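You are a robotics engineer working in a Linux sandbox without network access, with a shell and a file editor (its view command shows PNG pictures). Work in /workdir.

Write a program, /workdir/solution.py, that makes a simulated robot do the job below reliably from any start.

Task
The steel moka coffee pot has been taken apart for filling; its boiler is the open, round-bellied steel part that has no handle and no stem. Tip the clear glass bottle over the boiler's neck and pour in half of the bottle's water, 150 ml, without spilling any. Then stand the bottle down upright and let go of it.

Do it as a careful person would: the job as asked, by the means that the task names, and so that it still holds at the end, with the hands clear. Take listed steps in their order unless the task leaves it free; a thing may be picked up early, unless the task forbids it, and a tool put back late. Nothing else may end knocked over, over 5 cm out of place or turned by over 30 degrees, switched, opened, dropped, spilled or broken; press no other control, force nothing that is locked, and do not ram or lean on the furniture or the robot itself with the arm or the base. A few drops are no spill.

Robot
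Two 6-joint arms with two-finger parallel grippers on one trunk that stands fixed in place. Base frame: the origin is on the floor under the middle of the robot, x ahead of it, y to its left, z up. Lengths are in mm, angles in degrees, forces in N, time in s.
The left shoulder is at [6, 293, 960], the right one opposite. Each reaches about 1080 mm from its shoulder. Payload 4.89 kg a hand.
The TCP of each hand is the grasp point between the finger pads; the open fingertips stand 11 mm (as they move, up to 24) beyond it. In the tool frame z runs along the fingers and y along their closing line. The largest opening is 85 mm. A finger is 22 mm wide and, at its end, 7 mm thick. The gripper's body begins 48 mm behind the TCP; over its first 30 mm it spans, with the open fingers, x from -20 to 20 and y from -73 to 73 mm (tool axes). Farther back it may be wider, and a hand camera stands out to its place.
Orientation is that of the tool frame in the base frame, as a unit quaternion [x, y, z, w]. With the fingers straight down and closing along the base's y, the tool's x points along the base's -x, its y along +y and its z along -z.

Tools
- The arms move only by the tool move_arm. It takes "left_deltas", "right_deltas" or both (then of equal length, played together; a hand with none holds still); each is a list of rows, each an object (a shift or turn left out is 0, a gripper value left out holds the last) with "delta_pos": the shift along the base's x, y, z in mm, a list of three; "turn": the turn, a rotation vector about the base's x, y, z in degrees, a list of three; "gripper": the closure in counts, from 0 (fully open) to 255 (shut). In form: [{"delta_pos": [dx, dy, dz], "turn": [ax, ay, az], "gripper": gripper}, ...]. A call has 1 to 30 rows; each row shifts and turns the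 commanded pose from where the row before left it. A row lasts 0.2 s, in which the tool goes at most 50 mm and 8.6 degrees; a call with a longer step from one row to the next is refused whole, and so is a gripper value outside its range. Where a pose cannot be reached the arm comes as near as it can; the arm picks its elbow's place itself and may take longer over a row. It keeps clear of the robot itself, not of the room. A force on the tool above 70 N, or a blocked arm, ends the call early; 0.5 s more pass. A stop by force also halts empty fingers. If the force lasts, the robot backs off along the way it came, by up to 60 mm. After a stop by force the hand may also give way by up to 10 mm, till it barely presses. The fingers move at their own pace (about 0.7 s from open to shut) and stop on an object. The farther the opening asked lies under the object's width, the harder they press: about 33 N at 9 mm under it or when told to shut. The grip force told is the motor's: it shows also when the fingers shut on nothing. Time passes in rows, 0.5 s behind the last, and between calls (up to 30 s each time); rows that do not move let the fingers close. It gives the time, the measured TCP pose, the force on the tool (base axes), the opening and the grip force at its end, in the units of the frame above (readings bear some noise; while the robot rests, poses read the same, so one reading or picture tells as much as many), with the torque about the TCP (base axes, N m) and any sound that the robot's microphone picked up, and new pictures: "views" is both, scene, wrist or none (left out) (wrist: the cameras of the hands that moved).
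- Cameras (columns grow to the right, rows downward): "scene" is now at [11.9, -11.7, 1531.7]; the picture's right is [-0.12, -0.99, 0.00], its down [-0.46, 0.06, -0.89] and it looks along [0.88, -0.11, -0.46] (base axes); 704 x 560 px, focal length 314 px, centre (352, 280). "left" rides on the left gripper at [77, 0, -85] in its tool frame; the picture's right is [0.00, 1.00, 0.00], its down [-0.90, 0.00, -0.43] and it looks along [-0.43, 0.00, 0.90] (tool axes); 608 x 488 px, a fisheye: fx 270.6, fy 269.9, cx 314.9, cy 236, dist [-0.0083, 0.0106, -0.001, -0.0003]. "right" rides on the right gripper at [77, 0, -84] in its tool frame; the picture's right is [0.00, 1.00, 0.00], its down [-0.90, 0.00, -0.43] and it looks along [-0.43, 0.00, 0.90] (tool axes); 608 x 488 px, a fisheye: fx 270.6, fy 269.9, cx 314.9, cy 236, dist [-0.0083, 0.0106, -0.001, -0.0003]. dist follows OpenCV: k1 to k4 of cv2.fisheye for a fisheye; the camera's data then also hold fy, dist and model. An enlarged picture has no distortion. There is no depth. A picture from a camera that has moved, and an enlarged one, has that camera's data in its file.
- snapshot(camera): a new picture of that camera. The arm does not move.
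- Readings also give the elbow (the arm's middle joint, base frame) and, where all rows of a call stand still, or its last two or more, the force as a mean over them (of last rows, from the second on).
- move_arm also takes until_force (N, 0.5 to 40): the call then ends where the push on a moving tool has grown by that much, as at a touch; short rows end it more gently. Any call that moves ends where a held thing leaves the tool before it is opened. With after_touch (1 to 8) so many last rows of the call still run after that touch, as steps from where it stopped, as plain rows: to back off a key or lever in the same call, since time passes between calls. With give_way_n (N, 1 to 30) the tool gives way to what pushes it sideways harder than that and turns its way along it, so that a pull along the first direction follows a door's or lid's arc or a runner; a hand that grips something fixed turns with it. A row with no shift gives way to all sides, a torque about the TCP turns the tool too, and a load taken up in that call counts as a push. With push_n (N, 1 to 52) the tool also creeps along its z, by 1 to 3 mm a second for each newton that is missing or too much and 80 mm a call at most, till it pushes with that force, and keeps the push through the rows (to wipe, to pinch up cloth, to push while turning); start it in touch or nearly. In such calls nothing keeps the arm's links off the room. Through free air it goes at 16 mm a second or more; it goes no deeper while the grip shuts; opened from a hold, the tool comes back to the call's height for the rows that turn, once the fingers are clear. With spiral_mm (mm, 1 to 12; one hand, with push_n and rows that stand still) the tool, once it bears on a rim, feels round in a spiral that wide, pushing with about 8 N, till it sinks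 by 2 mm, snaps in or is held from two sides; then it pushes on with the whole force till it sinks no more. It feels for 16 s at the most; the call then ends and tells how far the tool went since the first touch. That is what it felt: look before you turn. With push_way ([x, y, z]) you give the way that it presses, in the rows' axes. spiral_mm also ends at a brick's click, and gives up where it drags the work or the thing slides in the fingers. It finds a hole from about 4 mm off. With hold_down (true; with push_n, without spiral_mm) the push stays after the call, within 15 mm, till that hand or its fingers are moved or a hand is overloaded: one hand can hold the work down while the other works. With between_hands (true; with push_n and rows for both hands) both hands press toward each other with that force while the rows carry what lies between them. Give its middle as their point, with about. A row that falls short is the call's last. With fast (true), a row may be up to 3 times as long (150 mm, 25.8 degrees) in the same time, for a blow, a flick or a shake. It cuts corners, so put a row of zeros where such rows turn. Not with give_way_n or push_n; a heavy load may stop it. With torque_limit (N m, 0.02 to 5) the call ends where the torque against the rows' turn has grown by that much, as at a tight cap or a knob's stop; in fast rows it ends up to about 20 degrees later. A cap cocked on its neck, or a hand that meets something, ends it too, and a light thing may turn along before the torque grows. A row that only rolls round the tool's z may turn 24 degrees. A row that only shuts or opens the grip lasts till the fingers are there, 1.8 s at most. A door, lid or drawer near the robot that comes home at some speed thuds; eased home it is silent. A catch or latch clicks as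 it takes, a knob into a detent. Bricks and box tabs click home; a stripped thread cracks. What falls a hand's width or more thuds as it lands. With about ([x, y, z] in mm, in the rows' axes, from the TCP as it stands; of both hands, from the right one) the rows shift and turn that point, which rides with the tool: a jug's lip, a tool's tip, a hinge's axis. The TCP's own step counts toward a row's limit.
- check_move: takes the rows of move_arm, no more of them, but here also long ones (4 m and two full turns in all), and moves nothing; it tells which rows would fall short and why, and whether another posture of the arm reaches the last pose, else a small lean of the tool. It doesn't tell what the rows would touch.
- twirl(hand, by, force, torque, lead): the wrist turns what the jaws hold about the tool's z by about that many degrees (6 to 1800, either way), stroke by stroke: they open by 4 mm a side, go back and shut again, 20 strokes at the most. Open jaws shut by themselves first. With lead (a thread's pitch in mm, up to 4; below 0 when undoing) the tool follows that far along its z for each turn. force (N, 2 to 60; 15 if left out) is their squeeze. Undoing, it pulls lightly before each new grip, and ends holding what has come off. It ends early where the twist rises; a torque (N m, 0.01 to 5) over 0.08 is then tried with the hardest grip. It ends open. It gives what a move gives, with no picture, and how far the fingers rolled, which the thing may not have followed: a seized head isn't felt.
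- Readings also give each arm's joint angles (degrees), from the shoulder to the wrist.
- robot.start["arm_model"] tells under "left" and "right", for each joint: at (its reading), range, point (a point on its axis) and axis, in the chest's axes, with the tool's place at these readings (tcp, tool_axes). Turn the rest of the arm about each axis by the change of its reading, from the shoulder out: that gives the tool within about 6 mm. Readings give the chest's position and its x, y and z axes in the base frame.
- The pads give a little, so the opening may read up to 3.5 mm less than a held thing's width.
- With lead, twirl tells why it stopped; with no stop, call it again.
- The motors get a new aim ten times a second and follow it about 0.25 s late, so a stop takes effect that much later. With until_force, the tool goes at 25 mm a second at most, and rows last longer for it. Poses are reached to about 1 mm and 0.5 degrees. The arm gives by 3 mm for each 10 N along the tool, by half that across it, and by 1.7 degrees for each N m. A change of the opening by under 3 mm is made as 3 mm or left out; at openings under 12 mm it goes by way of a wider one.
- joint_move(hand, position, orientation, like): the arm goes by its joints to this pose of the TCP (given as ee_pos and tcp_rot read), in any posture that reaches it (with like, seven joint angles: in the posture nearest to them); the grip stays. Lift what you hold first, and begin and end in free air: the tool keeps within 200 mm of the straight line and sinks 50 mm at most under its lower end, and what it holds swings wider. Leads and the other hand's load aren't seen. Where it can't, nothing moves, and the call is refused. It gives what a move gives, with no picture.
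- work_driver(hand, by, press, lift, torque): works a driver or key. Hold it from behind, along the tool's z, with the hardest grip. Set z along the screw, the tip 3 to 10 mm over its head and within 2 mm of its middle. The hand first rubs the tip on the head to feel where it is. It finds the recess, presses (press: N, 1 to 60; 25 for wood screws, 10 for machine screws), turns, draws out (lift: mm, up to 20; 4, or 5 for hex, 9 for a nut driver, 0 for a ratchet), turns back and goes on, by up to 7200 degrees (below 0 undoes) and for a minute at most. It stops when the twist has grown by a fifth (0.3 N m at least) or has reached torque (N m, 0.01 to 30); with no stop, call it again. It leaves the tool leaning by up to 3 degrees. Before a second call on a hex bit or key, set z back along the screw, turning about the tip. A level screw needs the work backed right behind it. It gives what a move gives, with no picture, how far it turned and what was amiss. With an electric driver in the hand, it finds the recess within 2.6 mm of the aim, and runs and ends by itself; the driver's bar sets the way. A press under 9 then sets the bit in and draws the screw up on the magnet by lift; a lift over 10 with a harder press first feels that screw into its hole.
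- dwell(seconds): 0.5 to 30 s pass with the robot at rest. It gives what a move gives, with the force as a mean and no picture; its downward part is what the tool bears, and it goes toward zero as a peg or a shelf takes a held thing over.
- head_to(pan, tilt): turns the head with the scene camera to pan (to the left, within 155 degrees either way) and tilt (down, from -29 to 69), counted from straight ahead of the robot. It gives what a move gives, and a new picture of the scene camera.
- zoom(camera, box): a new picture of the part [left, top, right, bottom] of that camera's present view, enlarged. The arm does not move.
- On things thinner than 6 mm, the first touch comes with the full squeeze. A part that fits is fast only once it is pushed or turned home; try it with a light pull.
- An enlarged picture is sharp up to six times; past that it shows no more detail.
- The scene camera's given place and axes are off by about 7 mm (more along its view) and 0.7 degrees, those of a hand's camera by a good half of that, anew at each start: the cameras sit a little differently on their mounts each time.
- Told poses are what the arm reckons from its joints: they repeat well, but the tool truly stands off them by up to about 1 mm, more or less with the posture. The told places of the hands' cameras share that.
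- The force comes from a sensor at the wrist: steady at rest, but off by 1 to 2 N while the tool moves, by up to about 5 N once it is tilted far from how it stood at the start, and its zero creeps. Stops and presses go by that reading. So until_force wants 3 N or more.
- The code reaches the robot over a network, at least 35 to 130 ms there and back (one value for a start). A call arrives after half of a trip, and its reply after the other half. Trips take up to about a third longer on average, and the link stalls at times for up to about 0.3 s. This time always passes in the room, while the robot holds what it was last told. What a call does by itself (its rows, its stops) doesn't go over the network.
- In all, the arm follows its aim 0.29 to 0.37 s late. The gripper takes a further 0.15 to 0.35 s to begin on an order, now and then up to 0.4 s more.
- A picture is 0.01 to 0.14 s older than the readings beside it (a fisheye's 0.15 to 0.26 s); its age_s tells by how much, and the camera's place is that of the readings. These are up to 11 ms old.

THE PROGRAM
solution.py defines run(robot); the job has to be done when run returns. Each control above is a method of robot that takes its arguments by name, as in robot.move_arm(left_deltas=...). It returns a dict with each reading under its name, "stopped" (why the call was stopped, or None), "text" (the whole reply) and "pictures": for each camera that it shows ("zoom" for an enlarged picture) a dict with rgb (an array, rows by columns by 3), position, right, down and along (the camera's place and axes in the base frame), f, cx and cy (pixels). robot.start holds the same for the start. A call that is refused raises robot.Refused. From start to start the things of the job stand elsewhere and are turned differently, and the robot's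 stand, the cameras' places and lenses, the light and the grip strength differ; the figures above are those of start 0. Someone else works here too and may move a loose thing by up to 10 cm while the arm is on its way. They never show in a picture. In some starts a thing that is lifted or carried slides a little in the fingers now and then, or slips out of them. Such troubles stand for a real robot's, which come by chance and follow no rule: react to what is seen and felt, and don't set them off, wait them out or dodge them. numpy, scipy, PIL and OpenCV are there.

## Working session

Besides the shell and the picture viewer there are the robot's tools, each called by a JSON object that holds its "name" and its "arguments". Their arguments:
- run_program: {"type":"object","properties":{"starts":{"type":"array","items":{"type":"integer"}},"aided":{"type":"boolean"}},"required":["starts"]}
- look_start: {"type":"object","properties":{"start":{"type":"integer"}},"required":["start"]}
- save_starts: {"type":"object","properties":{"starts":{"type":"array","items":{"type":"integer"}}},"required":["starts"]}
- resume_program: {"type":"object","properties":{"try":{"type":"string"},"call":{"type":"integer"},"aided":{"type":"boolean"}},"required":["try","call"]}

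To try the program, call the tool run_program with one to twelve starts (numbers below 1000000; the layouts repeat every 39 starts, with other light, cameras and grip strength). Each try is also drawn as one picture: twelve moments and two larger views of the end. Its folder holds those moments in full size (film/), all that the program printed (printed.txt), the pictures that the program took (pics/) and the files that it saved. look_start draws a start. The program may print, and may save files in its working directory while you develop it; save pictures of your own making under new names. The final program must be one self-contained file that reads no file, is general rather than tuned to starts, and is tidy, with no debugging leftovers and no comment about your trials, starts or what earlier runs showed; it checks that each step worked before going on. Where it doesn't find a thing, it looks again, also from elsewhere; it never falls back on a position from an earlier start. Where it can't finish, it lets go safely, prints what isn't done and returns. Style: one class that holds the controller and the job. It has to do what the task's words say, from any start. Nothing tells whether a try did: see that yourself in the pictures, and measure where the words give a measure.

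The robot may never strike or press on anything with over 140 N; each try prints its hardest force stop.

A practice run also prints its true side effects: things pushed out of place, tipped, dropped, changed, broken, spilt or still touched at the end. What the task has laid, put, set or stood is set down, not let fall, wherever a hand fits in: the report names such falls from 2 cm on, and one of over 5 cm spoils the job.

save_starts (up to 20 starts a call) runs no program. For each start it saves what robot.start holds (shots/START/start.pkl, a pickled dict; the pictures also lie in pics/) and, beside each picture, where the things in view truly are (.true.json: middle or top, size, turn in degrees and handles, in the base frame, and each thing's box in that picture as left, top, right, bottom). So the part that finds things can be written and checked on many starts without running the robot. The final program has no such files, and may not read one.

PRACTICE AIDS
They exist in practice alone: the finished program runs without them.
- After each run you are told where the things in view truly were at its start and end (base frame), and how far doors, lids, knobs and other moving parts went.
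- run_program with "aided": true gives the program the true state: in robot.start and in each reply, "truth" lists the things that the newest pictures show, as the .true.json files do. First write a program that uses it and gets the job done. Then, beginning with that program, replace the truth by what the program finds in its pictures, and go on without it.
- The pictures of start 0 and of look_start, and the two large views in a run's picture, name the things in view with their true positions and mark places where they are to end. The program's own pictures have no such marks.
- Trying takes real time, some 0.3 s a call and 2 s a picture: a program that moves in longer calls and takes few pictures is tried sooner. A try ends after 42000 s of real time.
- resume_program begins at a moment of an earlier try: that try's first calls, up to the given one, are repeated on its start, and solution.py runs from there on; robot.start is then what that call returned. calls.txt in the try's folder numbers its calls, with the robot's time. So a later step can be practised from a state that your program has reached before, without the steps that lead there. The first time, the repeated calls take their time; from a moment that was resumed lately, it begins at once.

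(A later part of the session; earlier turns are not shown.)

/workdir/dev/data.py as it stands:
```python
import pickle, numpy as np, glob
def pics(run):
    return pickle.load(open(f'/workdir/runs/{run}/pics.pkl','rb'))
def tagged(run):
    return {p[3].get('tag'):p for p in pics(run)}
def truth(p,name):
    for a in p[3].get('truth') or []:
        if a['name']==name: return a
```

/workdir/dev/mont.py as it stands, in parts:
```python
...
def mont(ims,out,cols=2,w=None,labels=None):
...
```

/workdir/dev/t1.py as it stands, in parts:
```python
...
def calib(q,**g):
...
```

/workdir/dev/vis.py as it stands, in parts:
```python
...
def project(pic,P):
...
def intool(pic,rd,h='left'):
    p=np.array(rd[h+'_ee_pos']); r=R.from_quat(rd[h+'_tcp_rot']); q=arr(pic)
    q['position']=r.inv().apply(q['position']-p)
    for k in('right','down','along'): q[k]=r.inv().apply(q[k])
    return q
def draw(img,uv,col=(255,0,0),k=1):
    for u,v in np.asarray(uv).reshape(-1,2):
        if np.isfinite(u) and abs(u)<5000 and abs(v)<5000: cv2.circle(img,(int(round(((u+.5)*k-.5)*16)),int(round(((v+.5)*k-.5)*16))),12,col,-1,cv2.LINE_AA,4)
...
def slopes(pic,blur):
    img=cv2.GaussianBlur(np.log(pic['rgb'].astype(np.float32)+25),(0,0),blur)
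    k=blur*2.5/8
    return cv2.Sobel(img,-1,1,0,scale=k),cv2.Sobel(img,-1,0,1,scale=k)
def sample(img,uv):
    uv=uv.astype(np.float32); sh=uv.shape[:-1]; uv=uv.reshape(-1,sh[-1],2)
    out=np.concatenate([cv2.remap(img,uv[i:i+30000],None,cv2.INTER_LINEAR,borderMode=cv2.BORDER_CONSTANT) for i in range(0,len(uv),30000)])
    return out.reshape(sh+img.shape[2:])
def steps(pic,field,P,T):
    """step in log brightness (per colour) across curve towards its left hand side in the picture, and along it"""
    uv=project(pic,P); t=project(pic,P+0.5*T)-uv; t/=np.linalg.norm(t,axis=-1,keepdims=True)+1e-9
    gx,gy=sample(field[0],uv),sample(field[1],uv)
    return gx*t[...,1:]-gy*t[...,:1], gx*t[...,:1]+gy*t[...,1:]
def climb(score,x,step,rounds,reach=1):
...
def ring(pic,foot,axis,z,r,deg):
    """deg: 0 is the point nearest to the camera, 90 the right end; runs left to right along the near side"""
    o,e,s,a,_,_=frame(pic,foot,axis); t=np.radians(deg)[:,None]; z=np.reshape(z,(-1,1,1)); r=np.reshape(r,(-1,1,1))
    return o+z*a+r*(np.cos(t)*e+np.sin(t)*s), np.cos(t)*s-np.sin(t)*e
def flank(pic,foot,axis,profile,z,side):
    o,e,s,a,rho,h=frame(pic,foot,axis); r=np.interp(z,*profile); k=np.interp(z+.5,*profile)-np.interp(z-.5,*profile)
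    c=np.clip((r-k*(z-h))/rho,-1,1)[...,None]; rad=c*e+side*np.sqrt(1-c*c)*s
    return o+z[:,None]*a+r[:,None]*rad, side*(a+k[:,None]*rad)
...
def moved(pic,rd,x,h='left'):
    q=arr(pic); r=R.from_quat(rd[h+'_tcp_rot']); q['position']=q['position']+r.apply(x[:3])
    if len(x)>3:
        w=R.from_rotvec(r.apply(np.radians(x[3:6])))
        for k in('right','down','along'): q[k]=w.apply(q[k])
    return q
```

View /tmp/v/a.png

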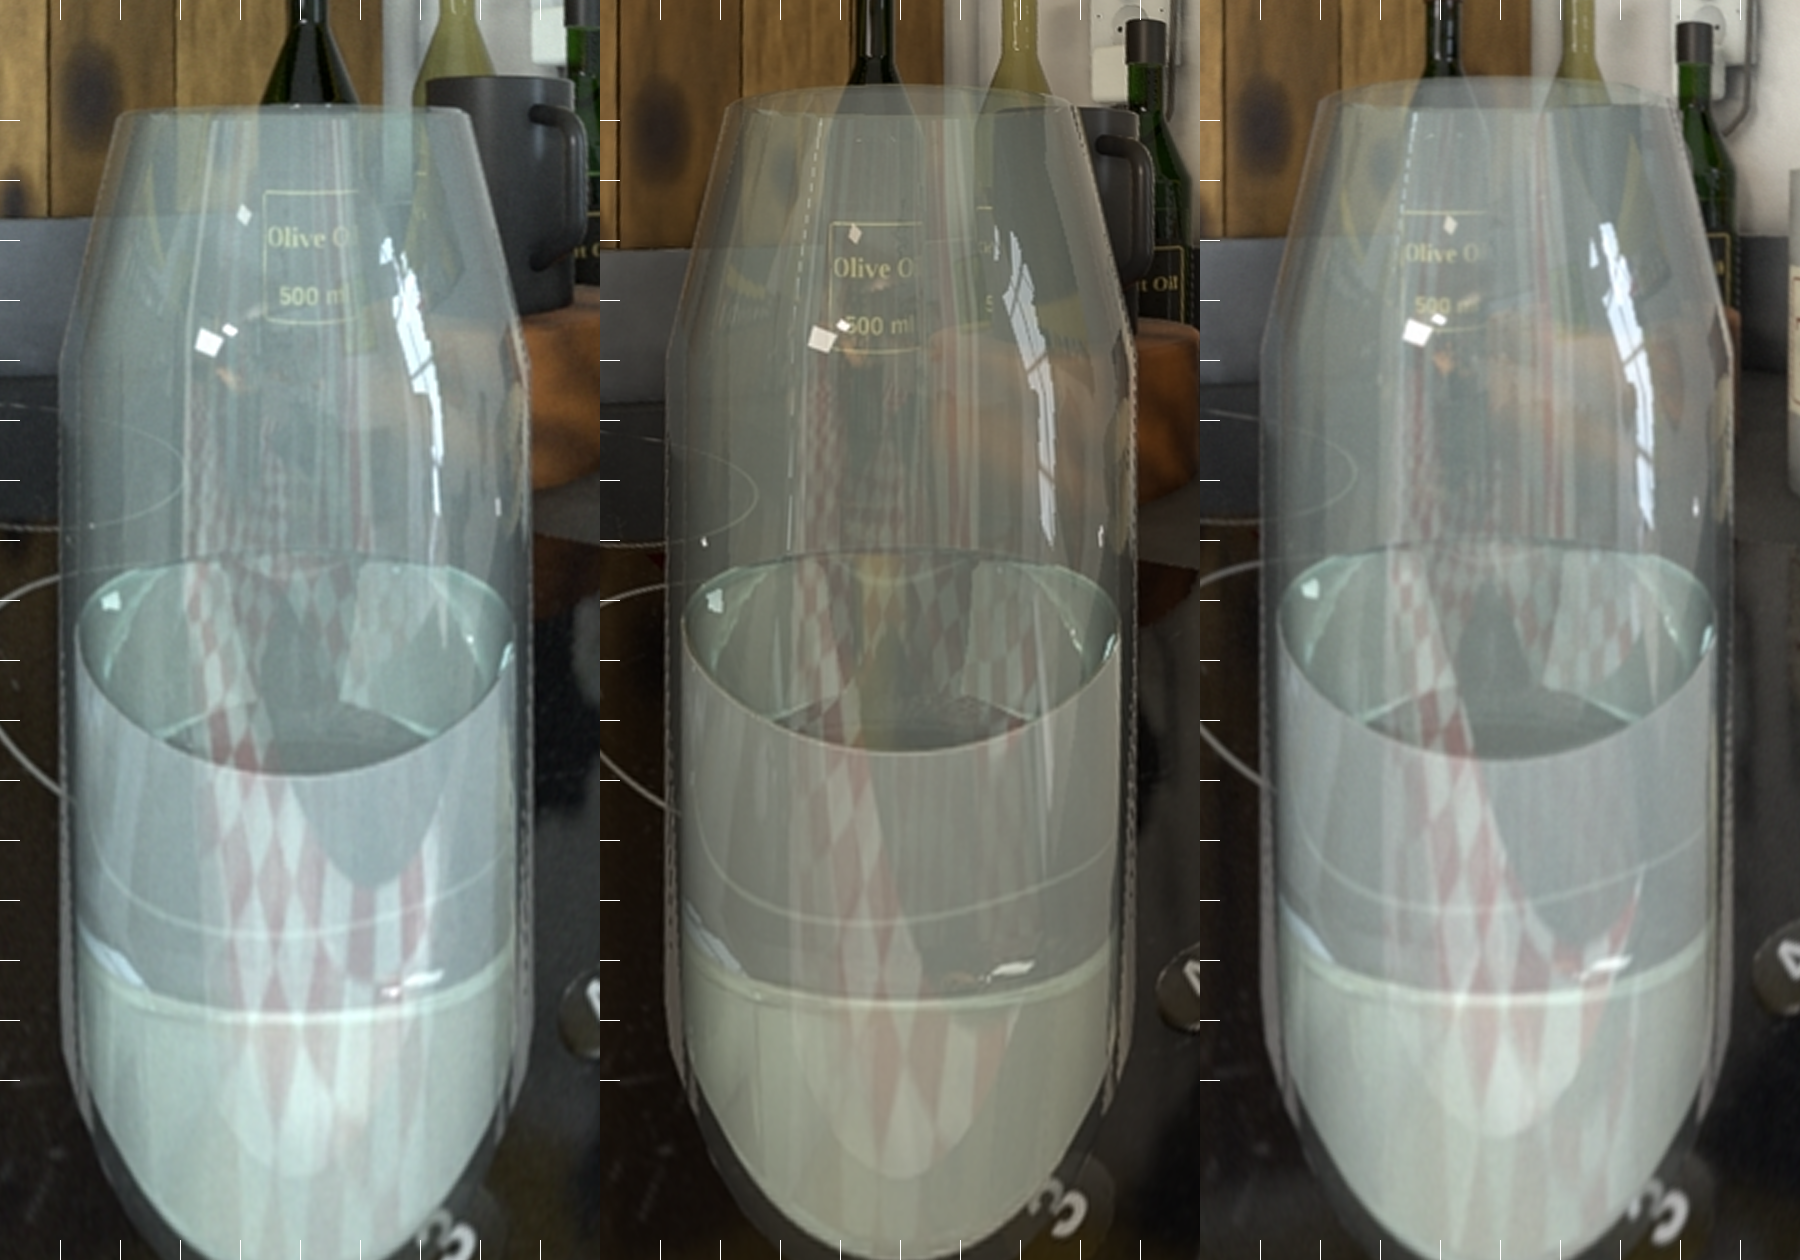

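```bash
cd /workdir/dev && cat > t4.py <<'EOF'
from data import *; from vis import *; from mont import mont
from t1 import calib,fingers
from scipy.optimize import least_squares
np.set_printoptions(precision=2,suppress=True,linewidth=200)
G=dict(yi=44,w=5.5,z0=-23.5-2.6,z1=10.5-2.6,x=11-1.5)
V=[]
for k in range(3,15):
    if k==12: continue
    Tg=tagged('007_start%d'%k)
    x=np.mean([calib(intool(Tg[t][2],Tg[t][3]),**G)[0] for t in('near150_z','near75_z')],0)
    for t in('near150_z','near75_z','shut_z','survey_z','hob_z'):
        p=Tg[t]; q=moved(p[2],p[3],x); b=np.array(truth(p,'soda flask')['centre'])-[0,0,81]; V.append((k,t,q,b,slopes(q,.8)))
def ringmap(tags,zs,rs,deg,signed):
    M=0
    Z,Rr=np.meshgrid(zs,rs,indexing='ij')
    for k,t,q,b,F in V:
        if t not in tags: continue
        P,T=ring(q,b,UP,Z.ravel(),Rr.ravel(),deg); a,_=steps(q,F,P,np.broadcast_to(T,P.shape))
        M=M+(a.mean(-1).mean(-1)*signed if signed else np.sqrt(np.linalg.norm(a,axis=-1)).mean(-1)).reshape(Z.shape)
    i,j=np.unravel_index(M.argmax(),M.shape); return round(zs[i],1),round(rs[j],1),round(float(M.max())/11,2)
for tags in (['near150_z'],['near75_z'],['shut_z'],['survey_z'],['near150_z','near75_z','shut_z']):
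    print(tags,'top near',ringmap(tags,np.arange(156,168,.2),np.arange(26,34,.2),np.linspace(-85,85,40),0),'top all',ringmap(tags,np.arange(156,168,.2),np.arange(26,34,.2),np.linspace(-180,180,60),0),
      'wbottom',ringmap(tags,np.arange(0,16,.2),np.arange(30,42,.2),np.linspace(-65,65,40),1),
      'level near',ringmap(tags,np.arange(65,82,.2),np.arange(34,40,.2),np.linspace(-70,70,40),-1),
      'level all',ringmap(tags,np.arange(65,82,.2),np.arange(34,40,.2),np.linspace(-180,180,60),0))
for tags in (['near150_z'],['near75_z'],['shut_z']):
  out=[]
  for z0,z1 in ((10,20),(30,60),(90,110),(122,128),(135,142),(152,158)):
    rs=np.arange(27,44,.1); acc=[]
    for k,t,q,b,F in V:
        if t not in tags: continue
        res=[]
        for side in(-1,1):
            v=[]
            for r in rs:
                sl=-10/44 if z0>120 else 0; zm=(z0+z1)/2
                P,T=flank(q,b,UP,([0,200],[r-sl*zm,r+sl*(200-zm)]),np.linspace(z0,z1,20),side); a,_=steps(q,F,P,T); v.append(np.linalg.norm(a.mean((0,1))))
            res.append(rs[np.argmax(v)])
        acc.append(np.mean(res))
    out.append((zm,round(float(np.median(acc)),1)))
  print(tags,out)
EOF
time python t4.py
```

```text
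['near150_z'] top near (np.float64(167.8), np.float64(26.0), 0.43) top all (np.float64(163.0), np.float64(28.6), 0.43) wbottom (np.float64(0.0), np.float64(33.2), 0.31) level near (np.float64(70.4), np.float64(35.0), 0.06) level all (np.float64(72.0), np.float64(37.6), 0.36)
['near75_z'] top near (np.float64(161.4), np.float64(30.4), 0.37) top all (np.float64(161.8), np.float64(28.2), 0.32) wbottom (np.float64(3.2), np.float64(34.6), 0.31) level near (np.float64(71.8), np.float64(35.8), 0.07) level all (np.float64(73.0), np.float64(37.2), 0.36)
['shut_z'] top near (np.float64(162.6), np.float64(26.0), 0.32) top all (np.float64(162.0), np.float64(28.4), 0.29) wbottom (np.float64(15.8), np.float64(40.4), 0.06) level near (np.float64(70.8), np.float64(36.2), 0.09) level all (np.float64(73.2), np.float64(37.4), 0.37)
['survey_z'] top near (np.float64(164.2), np.float64(31.4), 0.47) top all (np.float64(162.8), np.float64(30.2), 0.54) wbottom (np.float64(3.6), np.float64(35.6), 0.55) level near (np.float64(71.0), np.float64(34.0), 0.06) level all (np.float64(74.0), np.float64(39.6), 0.48)
['near150_z', 'near75_z', 'shut_z'] top near (np.float64(161.8), np.float64(28.4), 1.0) top all (np.float64(161.8), np.float64(28.6), 0.98) wbottom (np.float64(3.2), np.float64(34.6), 0.61) level near (np.float64(71.8), np.float64(36.4), 0.18) level all (np.float64(73.0), np.float64(37.4), 1.06)
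['near150_z'] [(15.0, 40.1), (45.0, 40.3), (100.0, 40.1), (125.0, 38.1), (138.5, 32.5), (155.0, 29.3)]
['near75_z'] [(15.0, 40.1), (45.0, 40.1), (100.0, 40.0), (125.0, 36.5), (138.5, 35.8), (155.0, 31.3)]
['shut_z'] [(15.0, 40.2), (45.0, 40.2), (100.0, 40.2), (125.0, 38.4), (138.5, 35.0), (155.0, 33.4)]
real	0m17.137s
user	0m15.812s
sys	0m1.354s
```

```bash
cd /workdir/dev && cat > t5.py <<'EOF'
from data import *; from vis import *; from mont import mont
from t1 import calib,fingers
np.set_printoptions(precision=1,suppress=True,linewidth=200)
G=dict(yi=44,w=5.5,z0=-26.1,z1=7.9,x=9.5)
BOTTLE=([0,118,162],[40.1,40.1,30])
def getcal(Tg): return np.mean([calib(intool(Tg[t][2],Tg[t][3]),**G)[0] for t in('near150_z','near75_z')],0)
def strength(q,F,PT,g=6,eps=.15,sign=0):
    P,T=PT; a,_=steps(q,F,P,np.broadcast_to(T,P.shape)); a=a.reshape(len(a),-1,g,3).mean(2)
    m=np.linalg.norm(a,axis=-1)/1.73 if not sign else sign*a.mean(-1)
    return (m/(np.abs(m)+eps)).mean(-1)
def standing(q,F,X):
    zb=np.linspace(10,116,48); zs=np.linspace(120,160,24)
    return np.stack([strength(q,F,flank(q,X,UP,BOTTLE,zb,-1)),strength(q,F,flank(q,X,UP,BOTTLE,zb,1)),
      strength(q,F,flank(q,X,UP,BOTTLE,zs,-1)),strength(q,F,flank(q,X,UP,BOTTLE,zs,1)),
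      strength(q,F,ring(q,X,UP,162,29.5,np.linspace(-80,80,24))),strength(q,F,ring(q,X,UP,3.2,34.8,np.linspace(-60,60,24)),sign=1)],-1)
W=np.array([2,2,1,1,1,2])/9
if __name__=='__main__':
  ims=[]; rng=np.random.default_rng(0)
  for k in range(3,15):
    Tg=tagged('007_start%d'%k); x=getcal(Tg); out=[]
    for t in('near150_z','near75_z','end_z'):
        p=Tg[t]; q=moved(p[2],p[3],x); b=np.array(truth(p,'soda flask')['centre'])-[0,0,81]; r=R.from_quat(p[3]['left_tcp_rot'])
        X=b+rng.uniform(-8,8,3)*[1,1,.5]
        for blur,st,reach,rounds in((2.5,[2.5,2.5,3],4,1),(1.5,1,2,1),(.9,.5,1,3)):
            F=slopes(q,blur); X,s=climb(lambda X:standing(q,F,X)@W,X,st,rounds,reach)
        out+=[r.inv().apply(X-b),round(float(s),2)]
        if t=='near75_z' and k in(12,11,4):
            im=big(q,2)
            for XX,c in((X,(255,0,0)),(b,(0,255,0))):
              for s_ in(-1,1): draw(im,project(q,flank(q,XX,UP,BOTTLE,np.linspace(5,160,30),s_)[0]),c,k=2)
            ims.append(im[100:1050,280:930])
    print(k,x,*out,truth(Tg['near75'],'soda flask'))
  mont(ims,'/tmp/v/a.png',3)
EOF
time python t5.py
```

```text
3 [ 6.5  1.1 -8.6] [-1.2 -0.9 -0.8] 0.68 [-1.7 -1.  -0.1] 0.69 [-1.3 -0.7 -0.9] 0.68 {'name': 'soda flask', 'centre': [780.0, -150.0, 977.0], 'size': [80.0, 76.0, 162.0], 'yaw': 180.0, 'tilt': 0, 'foot_top_z': [896.0, 1058.0]}
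4 [0.5 2.2 0. ] [-2.4 -1.8 -0.9] 0.65 [-2.3 -1.7 -0.2] 0.64 [-1.9 -1.6 -0. ] 0.62 {'name': 'soda flask', 'centre': [780.0, -150.0, 977.0], 'size': [80.0, 76.0, 162.0], 'yaw': 180.0, 'tilt': 0, 'foot_top_z': [896.0, 1058.0]}
5 [-2.5  0.3 -4.6] [0.6 0.5 0.6] 0.7 [-0.3  0.   0.8] 0.69 [-0.3 -0.   0.6] 0.69 {'name': 'soda flask', 'centre': [780.0, -200.0, 977.0], 'size': [80.0, 76.0, 162.0], 'yaw': 180.0, 'tilt': 0, 'foot_top_z': [896.0, 1058.0]}
6 [-0.3 -0.2  3.4] [-1.7  0.2  0.2] 0.68 [-0.8  0.2  0.2] 0.7 [-0.5  0.1 -0.2] 0.68 {'name': 'soda flask', 'centre': [780.0, -150.0, 977.0], 'size': [80.0, 76.0, 162.0], 'yaw': 180.0, 'tilt': 0, 'foot_top_z': [896.0, 1058.0]}
7 [1.5 1.1 2.8] [ 2.  -0.8 -1. ] 0.63 [ 0.7 -1.1 -0.5] 0.62 [ 0.5 -2.2 -1.1] 0.61 {'name': 'soda flask', 'centre': [780.0, -200.0, 977.0], 'size': [80.0, 76.0, 162.0], 'yaw': 180.0, 'tilt': 0, 'foot_top_z': [896.0, 1058.0]}
8 [-1.6  1.7  3.6] [1.  0.  0.2] 0.64 [-0.2 -0.4  0.2] 0.6 [ 0.2 -0.3  0.2] 0.61 {'name': 'soda flask', 'centre': [780.0, -150.0, 977.0], 'size': [80.0, 76.0, 162.0], 'yaw': 180.0, 'tilt': 0, 'foot_top_z': [896.0, 1058.0]}
9 [ 0.  -1.9 -2.8] [ 0.9 -0.3 -0.2] 0.68 [-0.5 -0.1  0.2] 0.64 [ 0.4 -0.4 -0.6] 0.66 {'name': 'soda flask', 'centre': [780.0, -200.0, 977.0], 'size': [80.0, 76.0, 162.0], 'yaw': 180.0, 'tilt': 0, 'foot_top_z': [896.0, 1058.0]}
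10 [ 3.4 -1.4 -1.3] [-0.6  0.2 -0.7] 0.67 [-1.2 -0.3  0.3] 0.68 [ 0.8  0.3 -0. ] 0.69 {'name': 'soda flask', 'centre': [780.0, -200.0, 977.0], 'size': [80.0, 76.0, 162.0], 'yaw': 180.0, 'tilt': 0, 'foot_top_z': [896.0, 1058.0]}
11 [ 1.6 -1.8 -2.9] [-1.1 -0.4 -0.4] 0.68 [-0.9 -0.3  0.3] 0.65 [-0.3 -0.3 -0.4] 0.67 {'name': 'soda flask', 'centre': [769.0, -156.0, 977.0], 'size': [80.0, 76.0, 162.0], 'yaw': -132.0, 'tilt': 0, 'foot_top_z': [896.0, 1058.0]}
12 [ 2.5  1.1 -3. ] [-1.8  6.9  0.9] 0.68 [-3.1  4.9  0.3] 0.71 [-2.3  5.3 -0.5] 0.68 {'name': 'soda flask', 'centre': [780.0, -250.0, 977.0], 'size': [80.0, 76.0, 162.0], 'yaw': 180.0, 'tilt': 0, 'foot_top_z': [896.0, 1058.0]}
13 [-1.3 -0.7  3.3] [-1.4 -0.7  0.2] 0.7 [-0.1 -0.8  0.8] 0.68 [-0.4 -0.4 -0.6] 0.7 {'name': 'soda flask', 'centre': [824.0, -121.0, 977.0], 'size': [80.0, 76.0, 162.0], 'yaw': 58.0, 'tilt': 0, 'foot_top_z': [896.0, 1058.0]}
14 [-2.6 -3.8  6.7] [ 1.7 -0.5 -0.1] 0.68 [ 0.8 -0.7  0. ] 0.65 [ 1.1 -1.1 -0.1] 0.65 {'name': 'soda flask', 'centre': [780.0, -200.0, 977.0], 'size': [80.0, 76.0, 162.0], 'yaw': 180.0, 'tilt': 0, 'foot_top_z': [896.0, 1058.0]}
real	0m4.621s
user	0m4.503s
sys	0m0.292s
```

View /tmp/v/a.png

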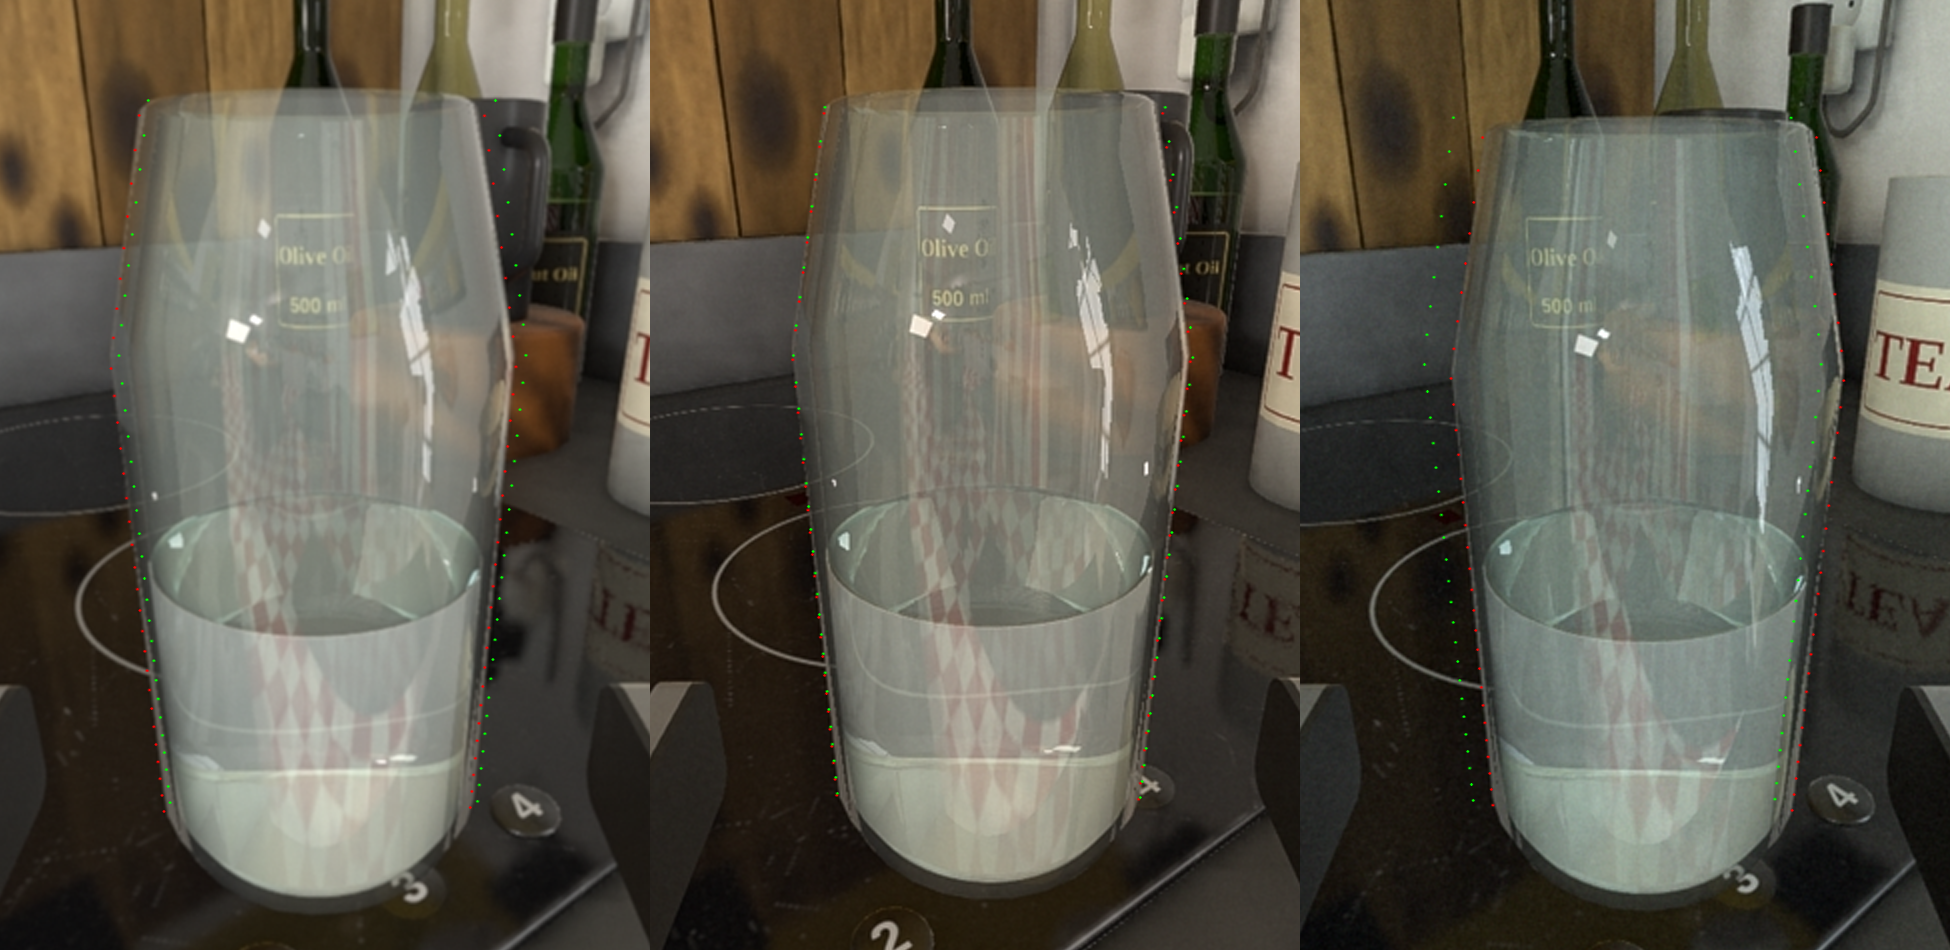

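```bash
cd /workdir/dev && cat > t6.py <<'EOF'
from t5 import *
BOILER=([0,10,25,45,60,75,82,88],[46,49,52,53,51,46,43,43])
ims=[]
for k,t in ((5,'hob_z'),(8,'hob_z'),(5,'near150'),(4,'survey_z'),(5,'tilt_bz'),(10,'look_bz'),(10,'tilt'),(7,'look_z')):
    Tg=tagged('007_start%d'%k); x=getcal(Tg); p=Tg[t]; q=moved(p[2],p[3],x); m=np.array(truth(p,'moka pot')['centre'])-[0,0,44]
    uv=project(q,m+[0,0,50]); sc=np.linalg.norm(project(q,m+[0,0,50]+q['right']*1)-uv); K=int(np.clip(round(3.6/sc),2,6))
    im=big(q,K)
    for s_ in(-1,1): draw(im,project(q,flank(q,m,UP,BOILER,np.linspace(2,86,18),s_)[0]),k=K)
    draw(im,project(q,ring(q,m,UP,88,43,np.arange(0,360,15))[0]),k=K); draw(im,project(q,ring(q,m,UP,88,40.5,np.arange(7,360,15))[0]),(0,255,0),k=K)
    draw(im,project(q,ring(q,m,UP,0,46,np.arange(-60,61,15))[0]),k=K)
    im=np.pad((255*(im/255.)**.7).astype(np.uint8),((260,260),(250,250),(0,0))); u,v=(uv*K).astype(int); ims.append(im[v:v+520,u:u+500])
mont(ims,'/tmp/v/a.png',4)
print(truth(p,'moka pot'))
EOF
time python t6.py
```

```text
{'name': 'moka pot', 'centre': [968.0, 127.0, 940.0], 'size': [106.0, 101.0, 88.0], 'yaw': -16.0, 'tilt': 0, 'foot_top_z': [896.0, 984.0]}
real	0m3.233s
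user	0m2.639s
sys	0m0.725s
```

View /tmp/v/a.png

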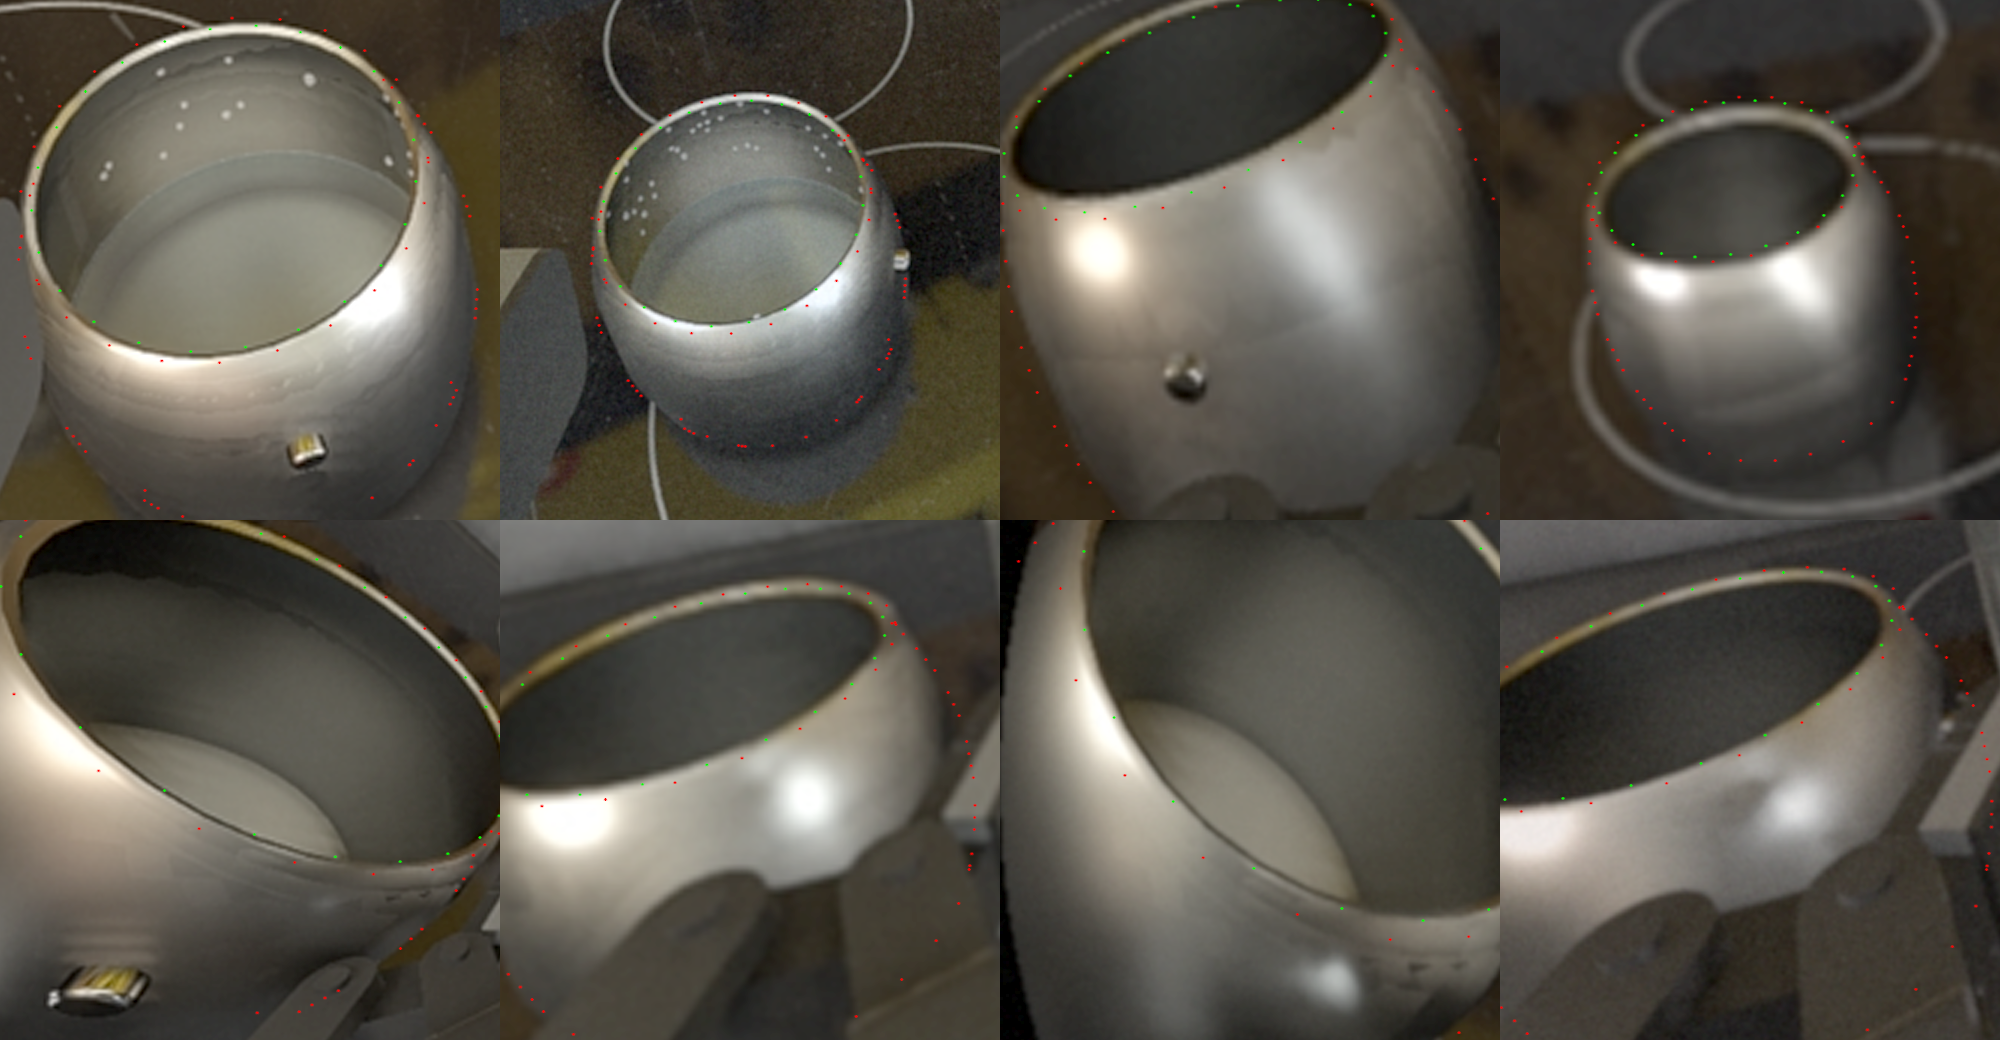

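```bash
cd /workdir/dev && cat > t7.py <<'EOF'
from t5 import *
import time
def lum(q,blur=1.5): return cv2.GaussianBlur(np.log(q['rgb'].astype(np.float32)+25).mean(-1),(0,0),blur)
def boiler(q,F,X,rin=40):
    return np.stack([strength(q,F,ring(q,X,UP,88,rin,np.linspace(-85,85,24)),3,.3,-1),strength(q,F,ring(q,X,UP,88,rin,np.linspace(95,265,24)),3,.3,-1),
      strength(q,F,ring(q,X,UP,88,43.5,np.linspace(95,265,24)),3,.3,1)],-1)
def belly(q,L,X):
    P,_=ring(q,X,UP,76,47,np.linspace(-60,60,12)); a=sample(L,project(q,P)).mean(-1)
    P,_=ring(q,X,UP,88,26,np.arange(0,360,30)); b=sample(L,project(q,P)).mean(-1)
    return np.tanh(a-b)
def peaks(S,X,n=3,d=45):
    out=[]; S=S.copy()
    for _ in range(n):
        i=S.argmax(); out.append(X[i]); S[np.linalg.norm(X-X[i],axis=1)<d]=-9
    return out
def chunks(f,X): return np.concatenate([f(X[i:i+4000]) for i in range(0,len(X),4000)])
if __name__=='__main__':
  np.set_printoptions(precision=2)
  gx,gy=np.meshgrid(np.arange(620,1150,6.),np.arange(-560,560,6.)); X0=np.stack([gx.ravel(),gy.ravel(),0*gx.ravel()+893],-1)
  for k in range(3,15):
    Tg=tagged('007_start%d'%k); x=getcal(Tg)
    for t in('survey_z',):
        t0=time.time()
        p=Tg[t]; q=moved(p[2],p[3],x); b=np.array(truth(p,'soda flask')['centre'])-[0,0,81]; m=np.array(truth(p,'moka pot')['centre'])-[0,0,44]
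        F=slopes(q,1.5); F1=slopes(q,.8); L=lum(q)
        fb=lambda F:lambda X:np.sqrt(np.clip(standing(q,F,X),0,None))@W
        out=[]
        for X in peaks(chunks(fb(F),X0),X0):
            X,s=climb(fb(F1),X,[2,2,2],3); out+=[(X-b).round(0),round(float(s)**2,2)]
        print(k,t,'bottle',*out)
        fm=lambda F:lambda X:(boiler(q,F,X).sum(-1)+belly(q,L,X))/4
        out=[]
        for X in peaks(chunks(fm(F),X0),X0):
            X,s=climb(fm(F1),X,[2,2,2],3); out+=[(X-m).round(0),round(float(s),2)]
        print(k,t,'boiler',*out,round(time.time()-t0,1))
EOF
time python t7.py
```

```text
3 survey_z bottle [-4.  2.  1.] 0.73 [  26. -283.   -8.] 0.55 [  70. -328.   -3.] 0.44
3 survey_z boiler [-2.  0. -4.] 0.57 [-302. -648.   -0.] 0.3 [-70. 380.  -6.] 0.29 0.9
4 survey_z bottle [-2.  4.  0.] 0.7 [  48. -276.   -2.] 0.51 [  99. -326.    0.] 0.44
4 survey_z boiler [-2.  1. -4.] 0.59 [-222. -671.   -4.] 0.29 [  8. 354.  -8.] 0.3 0.8
5 survey_z bottle [0. 2. 2.] 0.73 [  32. -287.   -6.] 0.54 [ 57. 182.   2.] 0.44
5 survey_z boiler [ 4. -0. -0.] 0.63 [-42. 510.  -2.] 0.3 [-123.  456.  -11.] 0.29 0.8
6 survey_z bottle [-2.  1.  1.] 0.71 [  28. -274.   -2.] 0.5 [ 39. -37.  -2.] 0.45
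6 survey_z boiler [ 4. -1. -4.] 0.61 [-212. -673.   -3.] 0.3 [ 16. 350.   0.] 0.3 0.8
7 survey_z bottle [-2.  4.  6.] 0.69 [  33. -286.   -2.] 0.52 [ 42. -40.   3.] 0.43
7 survey_z boiler [ 8.  2. -3.] 0.5 [-265.  303.   -7.] 0.31 [-167.  357.   -5.] 0.28 0.9
8 survey_z bottle [ 1. -2.  4.] 0.7 [  41. -294.   -2.] 0.54 [ 42. -39.   2.] 0.44
8 survey_z boiler [12. -2. -5.] 0.6 [-83. 328.   1.] 0.3 [-176. -659.   -2.] 0.27 0.8
9 survey_z bottle [1. 2. 2.] 0.71 [ 106. -267.   -5.] 0.55 [ 148. -318.    3.] 0.45
9 survey_z boiler [ 8.  0. -3.] 0.62 [ -68. -648.   -4.] 0.29 [-91. 388.  -6.] 0.3 0.8
10 survey_z bottle [-4.  3.  2.] 0.71 [  68. -282.   -8.] 0.51 [ 74. 221.  -6.] 0.46
10 survey_z boiler [ 3. -2. -4.] 0.54 [-236.  432.   -8.] 0.31 [-138.  488.   -5.] 0.3 0.8
11 survey_z bottle [0. 0. 1.] 0.73 [  51. -274.   -1.] 0.52 [ 60. 286.  -3.] 0.49
11 survey_z boiler [ 4.  0. -4.] 0.65 [-268. -702.   -3.] 0.3 [-40. 334.  -6.] 0.29 0.8
12 survey_z bottle [-8. -4.  0.] 0.72 [  56. -290.   -8.] 0.53 [ 34. -60.  -6.] 0.45
12 survey_z boiler [-9. -8. -3.] 0.57 [-332.  425.   -8.] 0.28 [-259.  398.    1.] 0.29 0.9
13 survey_z bottle [2. 1. 0.] 0.73 [  74. -260.   -8.] 0.56 [ 44. -28.   0.] 0.47
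13 survey_z boiler [ 4.  1. -2.] 0.62 [ -76. -496.   -4.] 0.28 [-16. 462.  -3.] 0.28 0.8
14 survey_z bottle [-2.  3.  6.] 0.71 [  58. -288.   -2.] 0.51 [ 76. -82.   1.] 0.4
14 survey_z boiler [11. -4. -2.] 0.55 [-212.  461.    0.] 0.31 [-103.  526.   -8.] 0.29 0.8
real	0m11.614s
user	0m11.104s
sys	0m0.855s
```

```bash
cd /workdir/dev && cat > t8.py <<'EOF'
from t5 import *
import time
def heldpose(X):
    """X: mouth x,y,z in tool frame and lean about tool y (deg)"""
    a=np.radians(X[:,3]); axis=np.stack([np.cos(a),0*a,np.sin(a)],-1); return X[:,:3]-162*axis,axis
def held(q,F,X):
    foot,ax=heldpose(X); zb=np.linspace(84,117,24); zs=np.linspace(120,160,24); e=.1
    return np.stack([strength(q,F,flank(q,foot,ax,BOTTLE,zb,-1),6,e),strength(q,F,flank(q,foot,ax,BOTTLE,zb,1),6,e),
      strength(q,F,flank(q,foot,ax,BOTTLE,zs,-1),6,e),strength(q,F,flank(q,foot,ax,BOTTLE,zs,1),6,e),
      strength(q,F,ring(q,foot,ax,162,29.8,np.linspace(-70,70,48)),6,e),strength(q,F,ring(q,foot,ax,162,28.5,np.linspace(100,260,24)),4,e)],-1)
WH=np.array([1,1,1,1,2,1])/7
def fitheld(q):
    F=slopes(q,2.5); g=np.array([[x,y,z,l] for x in np.arange(45,100,1.5) for y in(-1,0,1) for z in np.arange(-16,20,2.) for l in(-8,-4,0,4,8)])
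    S=np.concatenate([held(q,F,g[i:i+3000])@WH for i in range(0,len(g),3000)]); res=[]
    F1=slopes(q,1.6); F2=slopes(q,1.)
    for _ in range(5):
        i=S.argmax(); X=g[i]; S[(np.abs(g-X)<[4,9,5,9]).all(1)]=0
        X,s=climb(lambda X:held(q,F1,X)@WH,X,[.8,.5,1,2],1); X,s=climb(lambda X:held(q,F2,X)@WH,X,[.4,.3,.6,1],2); res.append((s,X))
    res.sort(key=lambda a:-a[0]); return res
if __name__=='__main__':
  ims=[]
  for k in range(3,15):
    Tg=tagged('007_start%d'%k); x=getcal(Tg); out=[]
    for t in('shut_z','look_z','tilt_z','after_z'):
        p=Tg[t]; q=intool(p[2],p[3]); q['position']=q['position']+x; r=R.from_quat(p[3]['left_tcp_rot']); c=r.inv().apply(np.array(truth(p,'soda flask')['centre'])-p[3]['left_ee_pos'])
        res=fitheld(q); s,X=res[0]; foot,ax=heldpose(X[None]); alt=[a for a,Y in res if np.abs(Y-X)[[0,2]].max()>3]
        out+=['|',X,(foot+81*ax)[0]-c,'%.2f/%.2f'%(s,alt[0] if alt else 0)]
        if k in(12,10,7):
            im=big(q,1)
            for s_ in(-1,1): draw(im,project(q,flank(q,foot,ax,BOTTLE,np.linspace(70,160,15),s_)[0]))
            draw(im,project(q,ring(q,foot,ax,162,30,np.arange(0,360,20))[0])); ims.append(im[50:500,130:470])
    print(k,*out)
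  mont(ims,'/tmp/v/a.png',4,480)
EOF
time python t8.py
```

```text
3 | [88.1  1.   5.   0. ] [-1.3  0.9  3.8] 0.54/0.52 | [87.4 -0.1  1.9  1. ] [-1.8 -0.6 -0.9] 0.56/0.49 | [87.6 -0.7  2.2  1. ] [-0.8 -2.  -0.7] 0.56/0.45 | [87.   0.1  1.8  1. ] [-1.8 -0.3 -1. ] 0.56/0.52
4 | [87.2  0.1  5.6  2.5] [-1.7 -1.2 -0.9] 0.53/0.49 | [88.1  0.5  5.   1.5] [-1.3 -1.6  0. ] 0.57/0.42 | [87.9 -0.5  5.3  1.5] [ 0.8 -2.2 -0.2] 0.55/0.48 | [87.6  0.   4.6  1. ] [-1.7 -1.4  0.3] 0.58/0.52
5 | [88.7  0.3  2.6  0. ] [-0.7  0.1  0. ] 0.55/0.44 | [88.3  0.7  3.3  0.5] [-0.5  0.5  0.3] 0.54/0.50 | [88.9  0.1  3.1  0. ] [-1.  -0.2  0.3] 0.54/0.47 | [89.1  0.7  2.6 -0.5] [-0.3  0.9  0.3] 0.55/0.49
6 | [87.9  0.3  2.2  0.5] [-0.4  0.1 -0.4] 0.54/0.44 | [87.8  0.3  3.2  1. ] [-0.6  0.7  0.3] 0.57/0.45 | [87.9 -0.1  2.6  0.5] [ 0.3 -0.2  0.1] 0.57/0.45 | [87.7  0.7  2.7  1. ] [-0.3  0.1 -0.5] 0.56/0.45
7 | [89.   0.   2.6  1. ] [ 0.2 -1.  -0.6] 0.51/0.42 | [88.9 -0.3  1.6  0. ] [-0.1 -1.5 -0.1] 0.52/0.46 | [89.6 -0.5  1.6  0. ] [ 0.7 -0.4 -0.7] 0.52/0.47 | [89.1 -0.3  1.4  0. ] [ 0.6 -1.4 -0.4] 0.53/0.48
8 | [87.9 -0.7  2.6  0. ] [-0.8 -1.6 -0.2] 0.51/0.46 | [88.  -1.   1.2 -1. ] [-0.9 -1.4 -0.1] 0.52/0.47 | [88.  -1.7  2.  -0.5] [-0.6 -2.  -0.4] 0.53/0.45 | [87.6 -0.5  2.7  0. ] [-1.2 -0.8  0.2] 0.51/0.47
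9 | [88.9 -0.3  2.4  0. ] [-0.5 -0.6 -0.1] 0.50/0.47 | [88.9 -0.2  2.4  0. ] [-0.9 -0.2 -0.8] 0.59/0.50 | [88.9 -0.7  2.8  0. ] [-0.6 -0.7 -0. ] 0.53/0.49 | [89.1  0.1  2.7 -0.5] [-0.6  0.1  0.4] 0.59/0.53
10 | [90.  -1.4  7.2  1. ] [ 0.2 -1.6  3.6] 0.46/0.43 | [89.8  0.5  2.4  0. ] [-0.4 -0.2 -0.1] 0.54/0.42 | [89.8  0.1  2.4  0. ] [-0.1  0.2 -0.6] 0.53/0.44 | [82.5  0.3 -0.4 -1.5] [ 0.  -0.3  0.1] 0.61/0.59
11 | [87.6 -0.5  2.   0. ] [-0.3 -0.  -0.3] 0.52/0.47 | [87.8 -0.2  2.7  0. ] [-0.6 -0.6  0.6] 0.57/0.49 | [87.4 -0.8  3.6  1. ] [-0.9 -0.7 -0. ] 0.55/0.45 | [87.6 -0.3  2.7  0. ] [-0.5 -0.7  0.3] 0.56/0.52
12 | [87.2 -1.3 10.4  0.5] [-1.7  2.6  4.1] 0.47/0.44 | [53.7  0.1 10.1  1.5] [-2.1  5.7  0.3] 0.58/0.56 | [52.6  0.  12.3  2.5] [-5.3  1.6 -0.4] 0.62/0.53 | [53.3  0.7 12.   2.5] [-1.6  5.2 -0.5] 0.63/0.58
13 | [88.5 -0.1  3.6  1. ] [-0.4 -0.1 -0.4] 0.52/0.46 | [88.5 -0.3  3.9  1. ] [-0.6 -0.2 -0.2] 0.58/0.50 | [88.5  0.   3.3  0.5] [ 0.  -0.7  0. ] 0.53/0.47 | [87.4  0.1  2.9  0.5] [-1.1 -0.  -0.4] 0.58/0.46
14 | [89.6  0.   2.   0. ] [ 0.3 -0.6 -0.5] 0.44/0.42 | [90.  -0.7  2.7  0. ] [ 0.5 -0.5  0.1] 0.49/0.41 | [90.2 -0.5  2.  -0.5] [ 0.6 -0.7  0.1] 0.52/0.44 | [90.   0.1  0.8 -1. ] [ 0.5 -1.  -0.5] 0.50/0.43
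real	0m23.385s
user	0m22.553s
sys	0m1.048s
```

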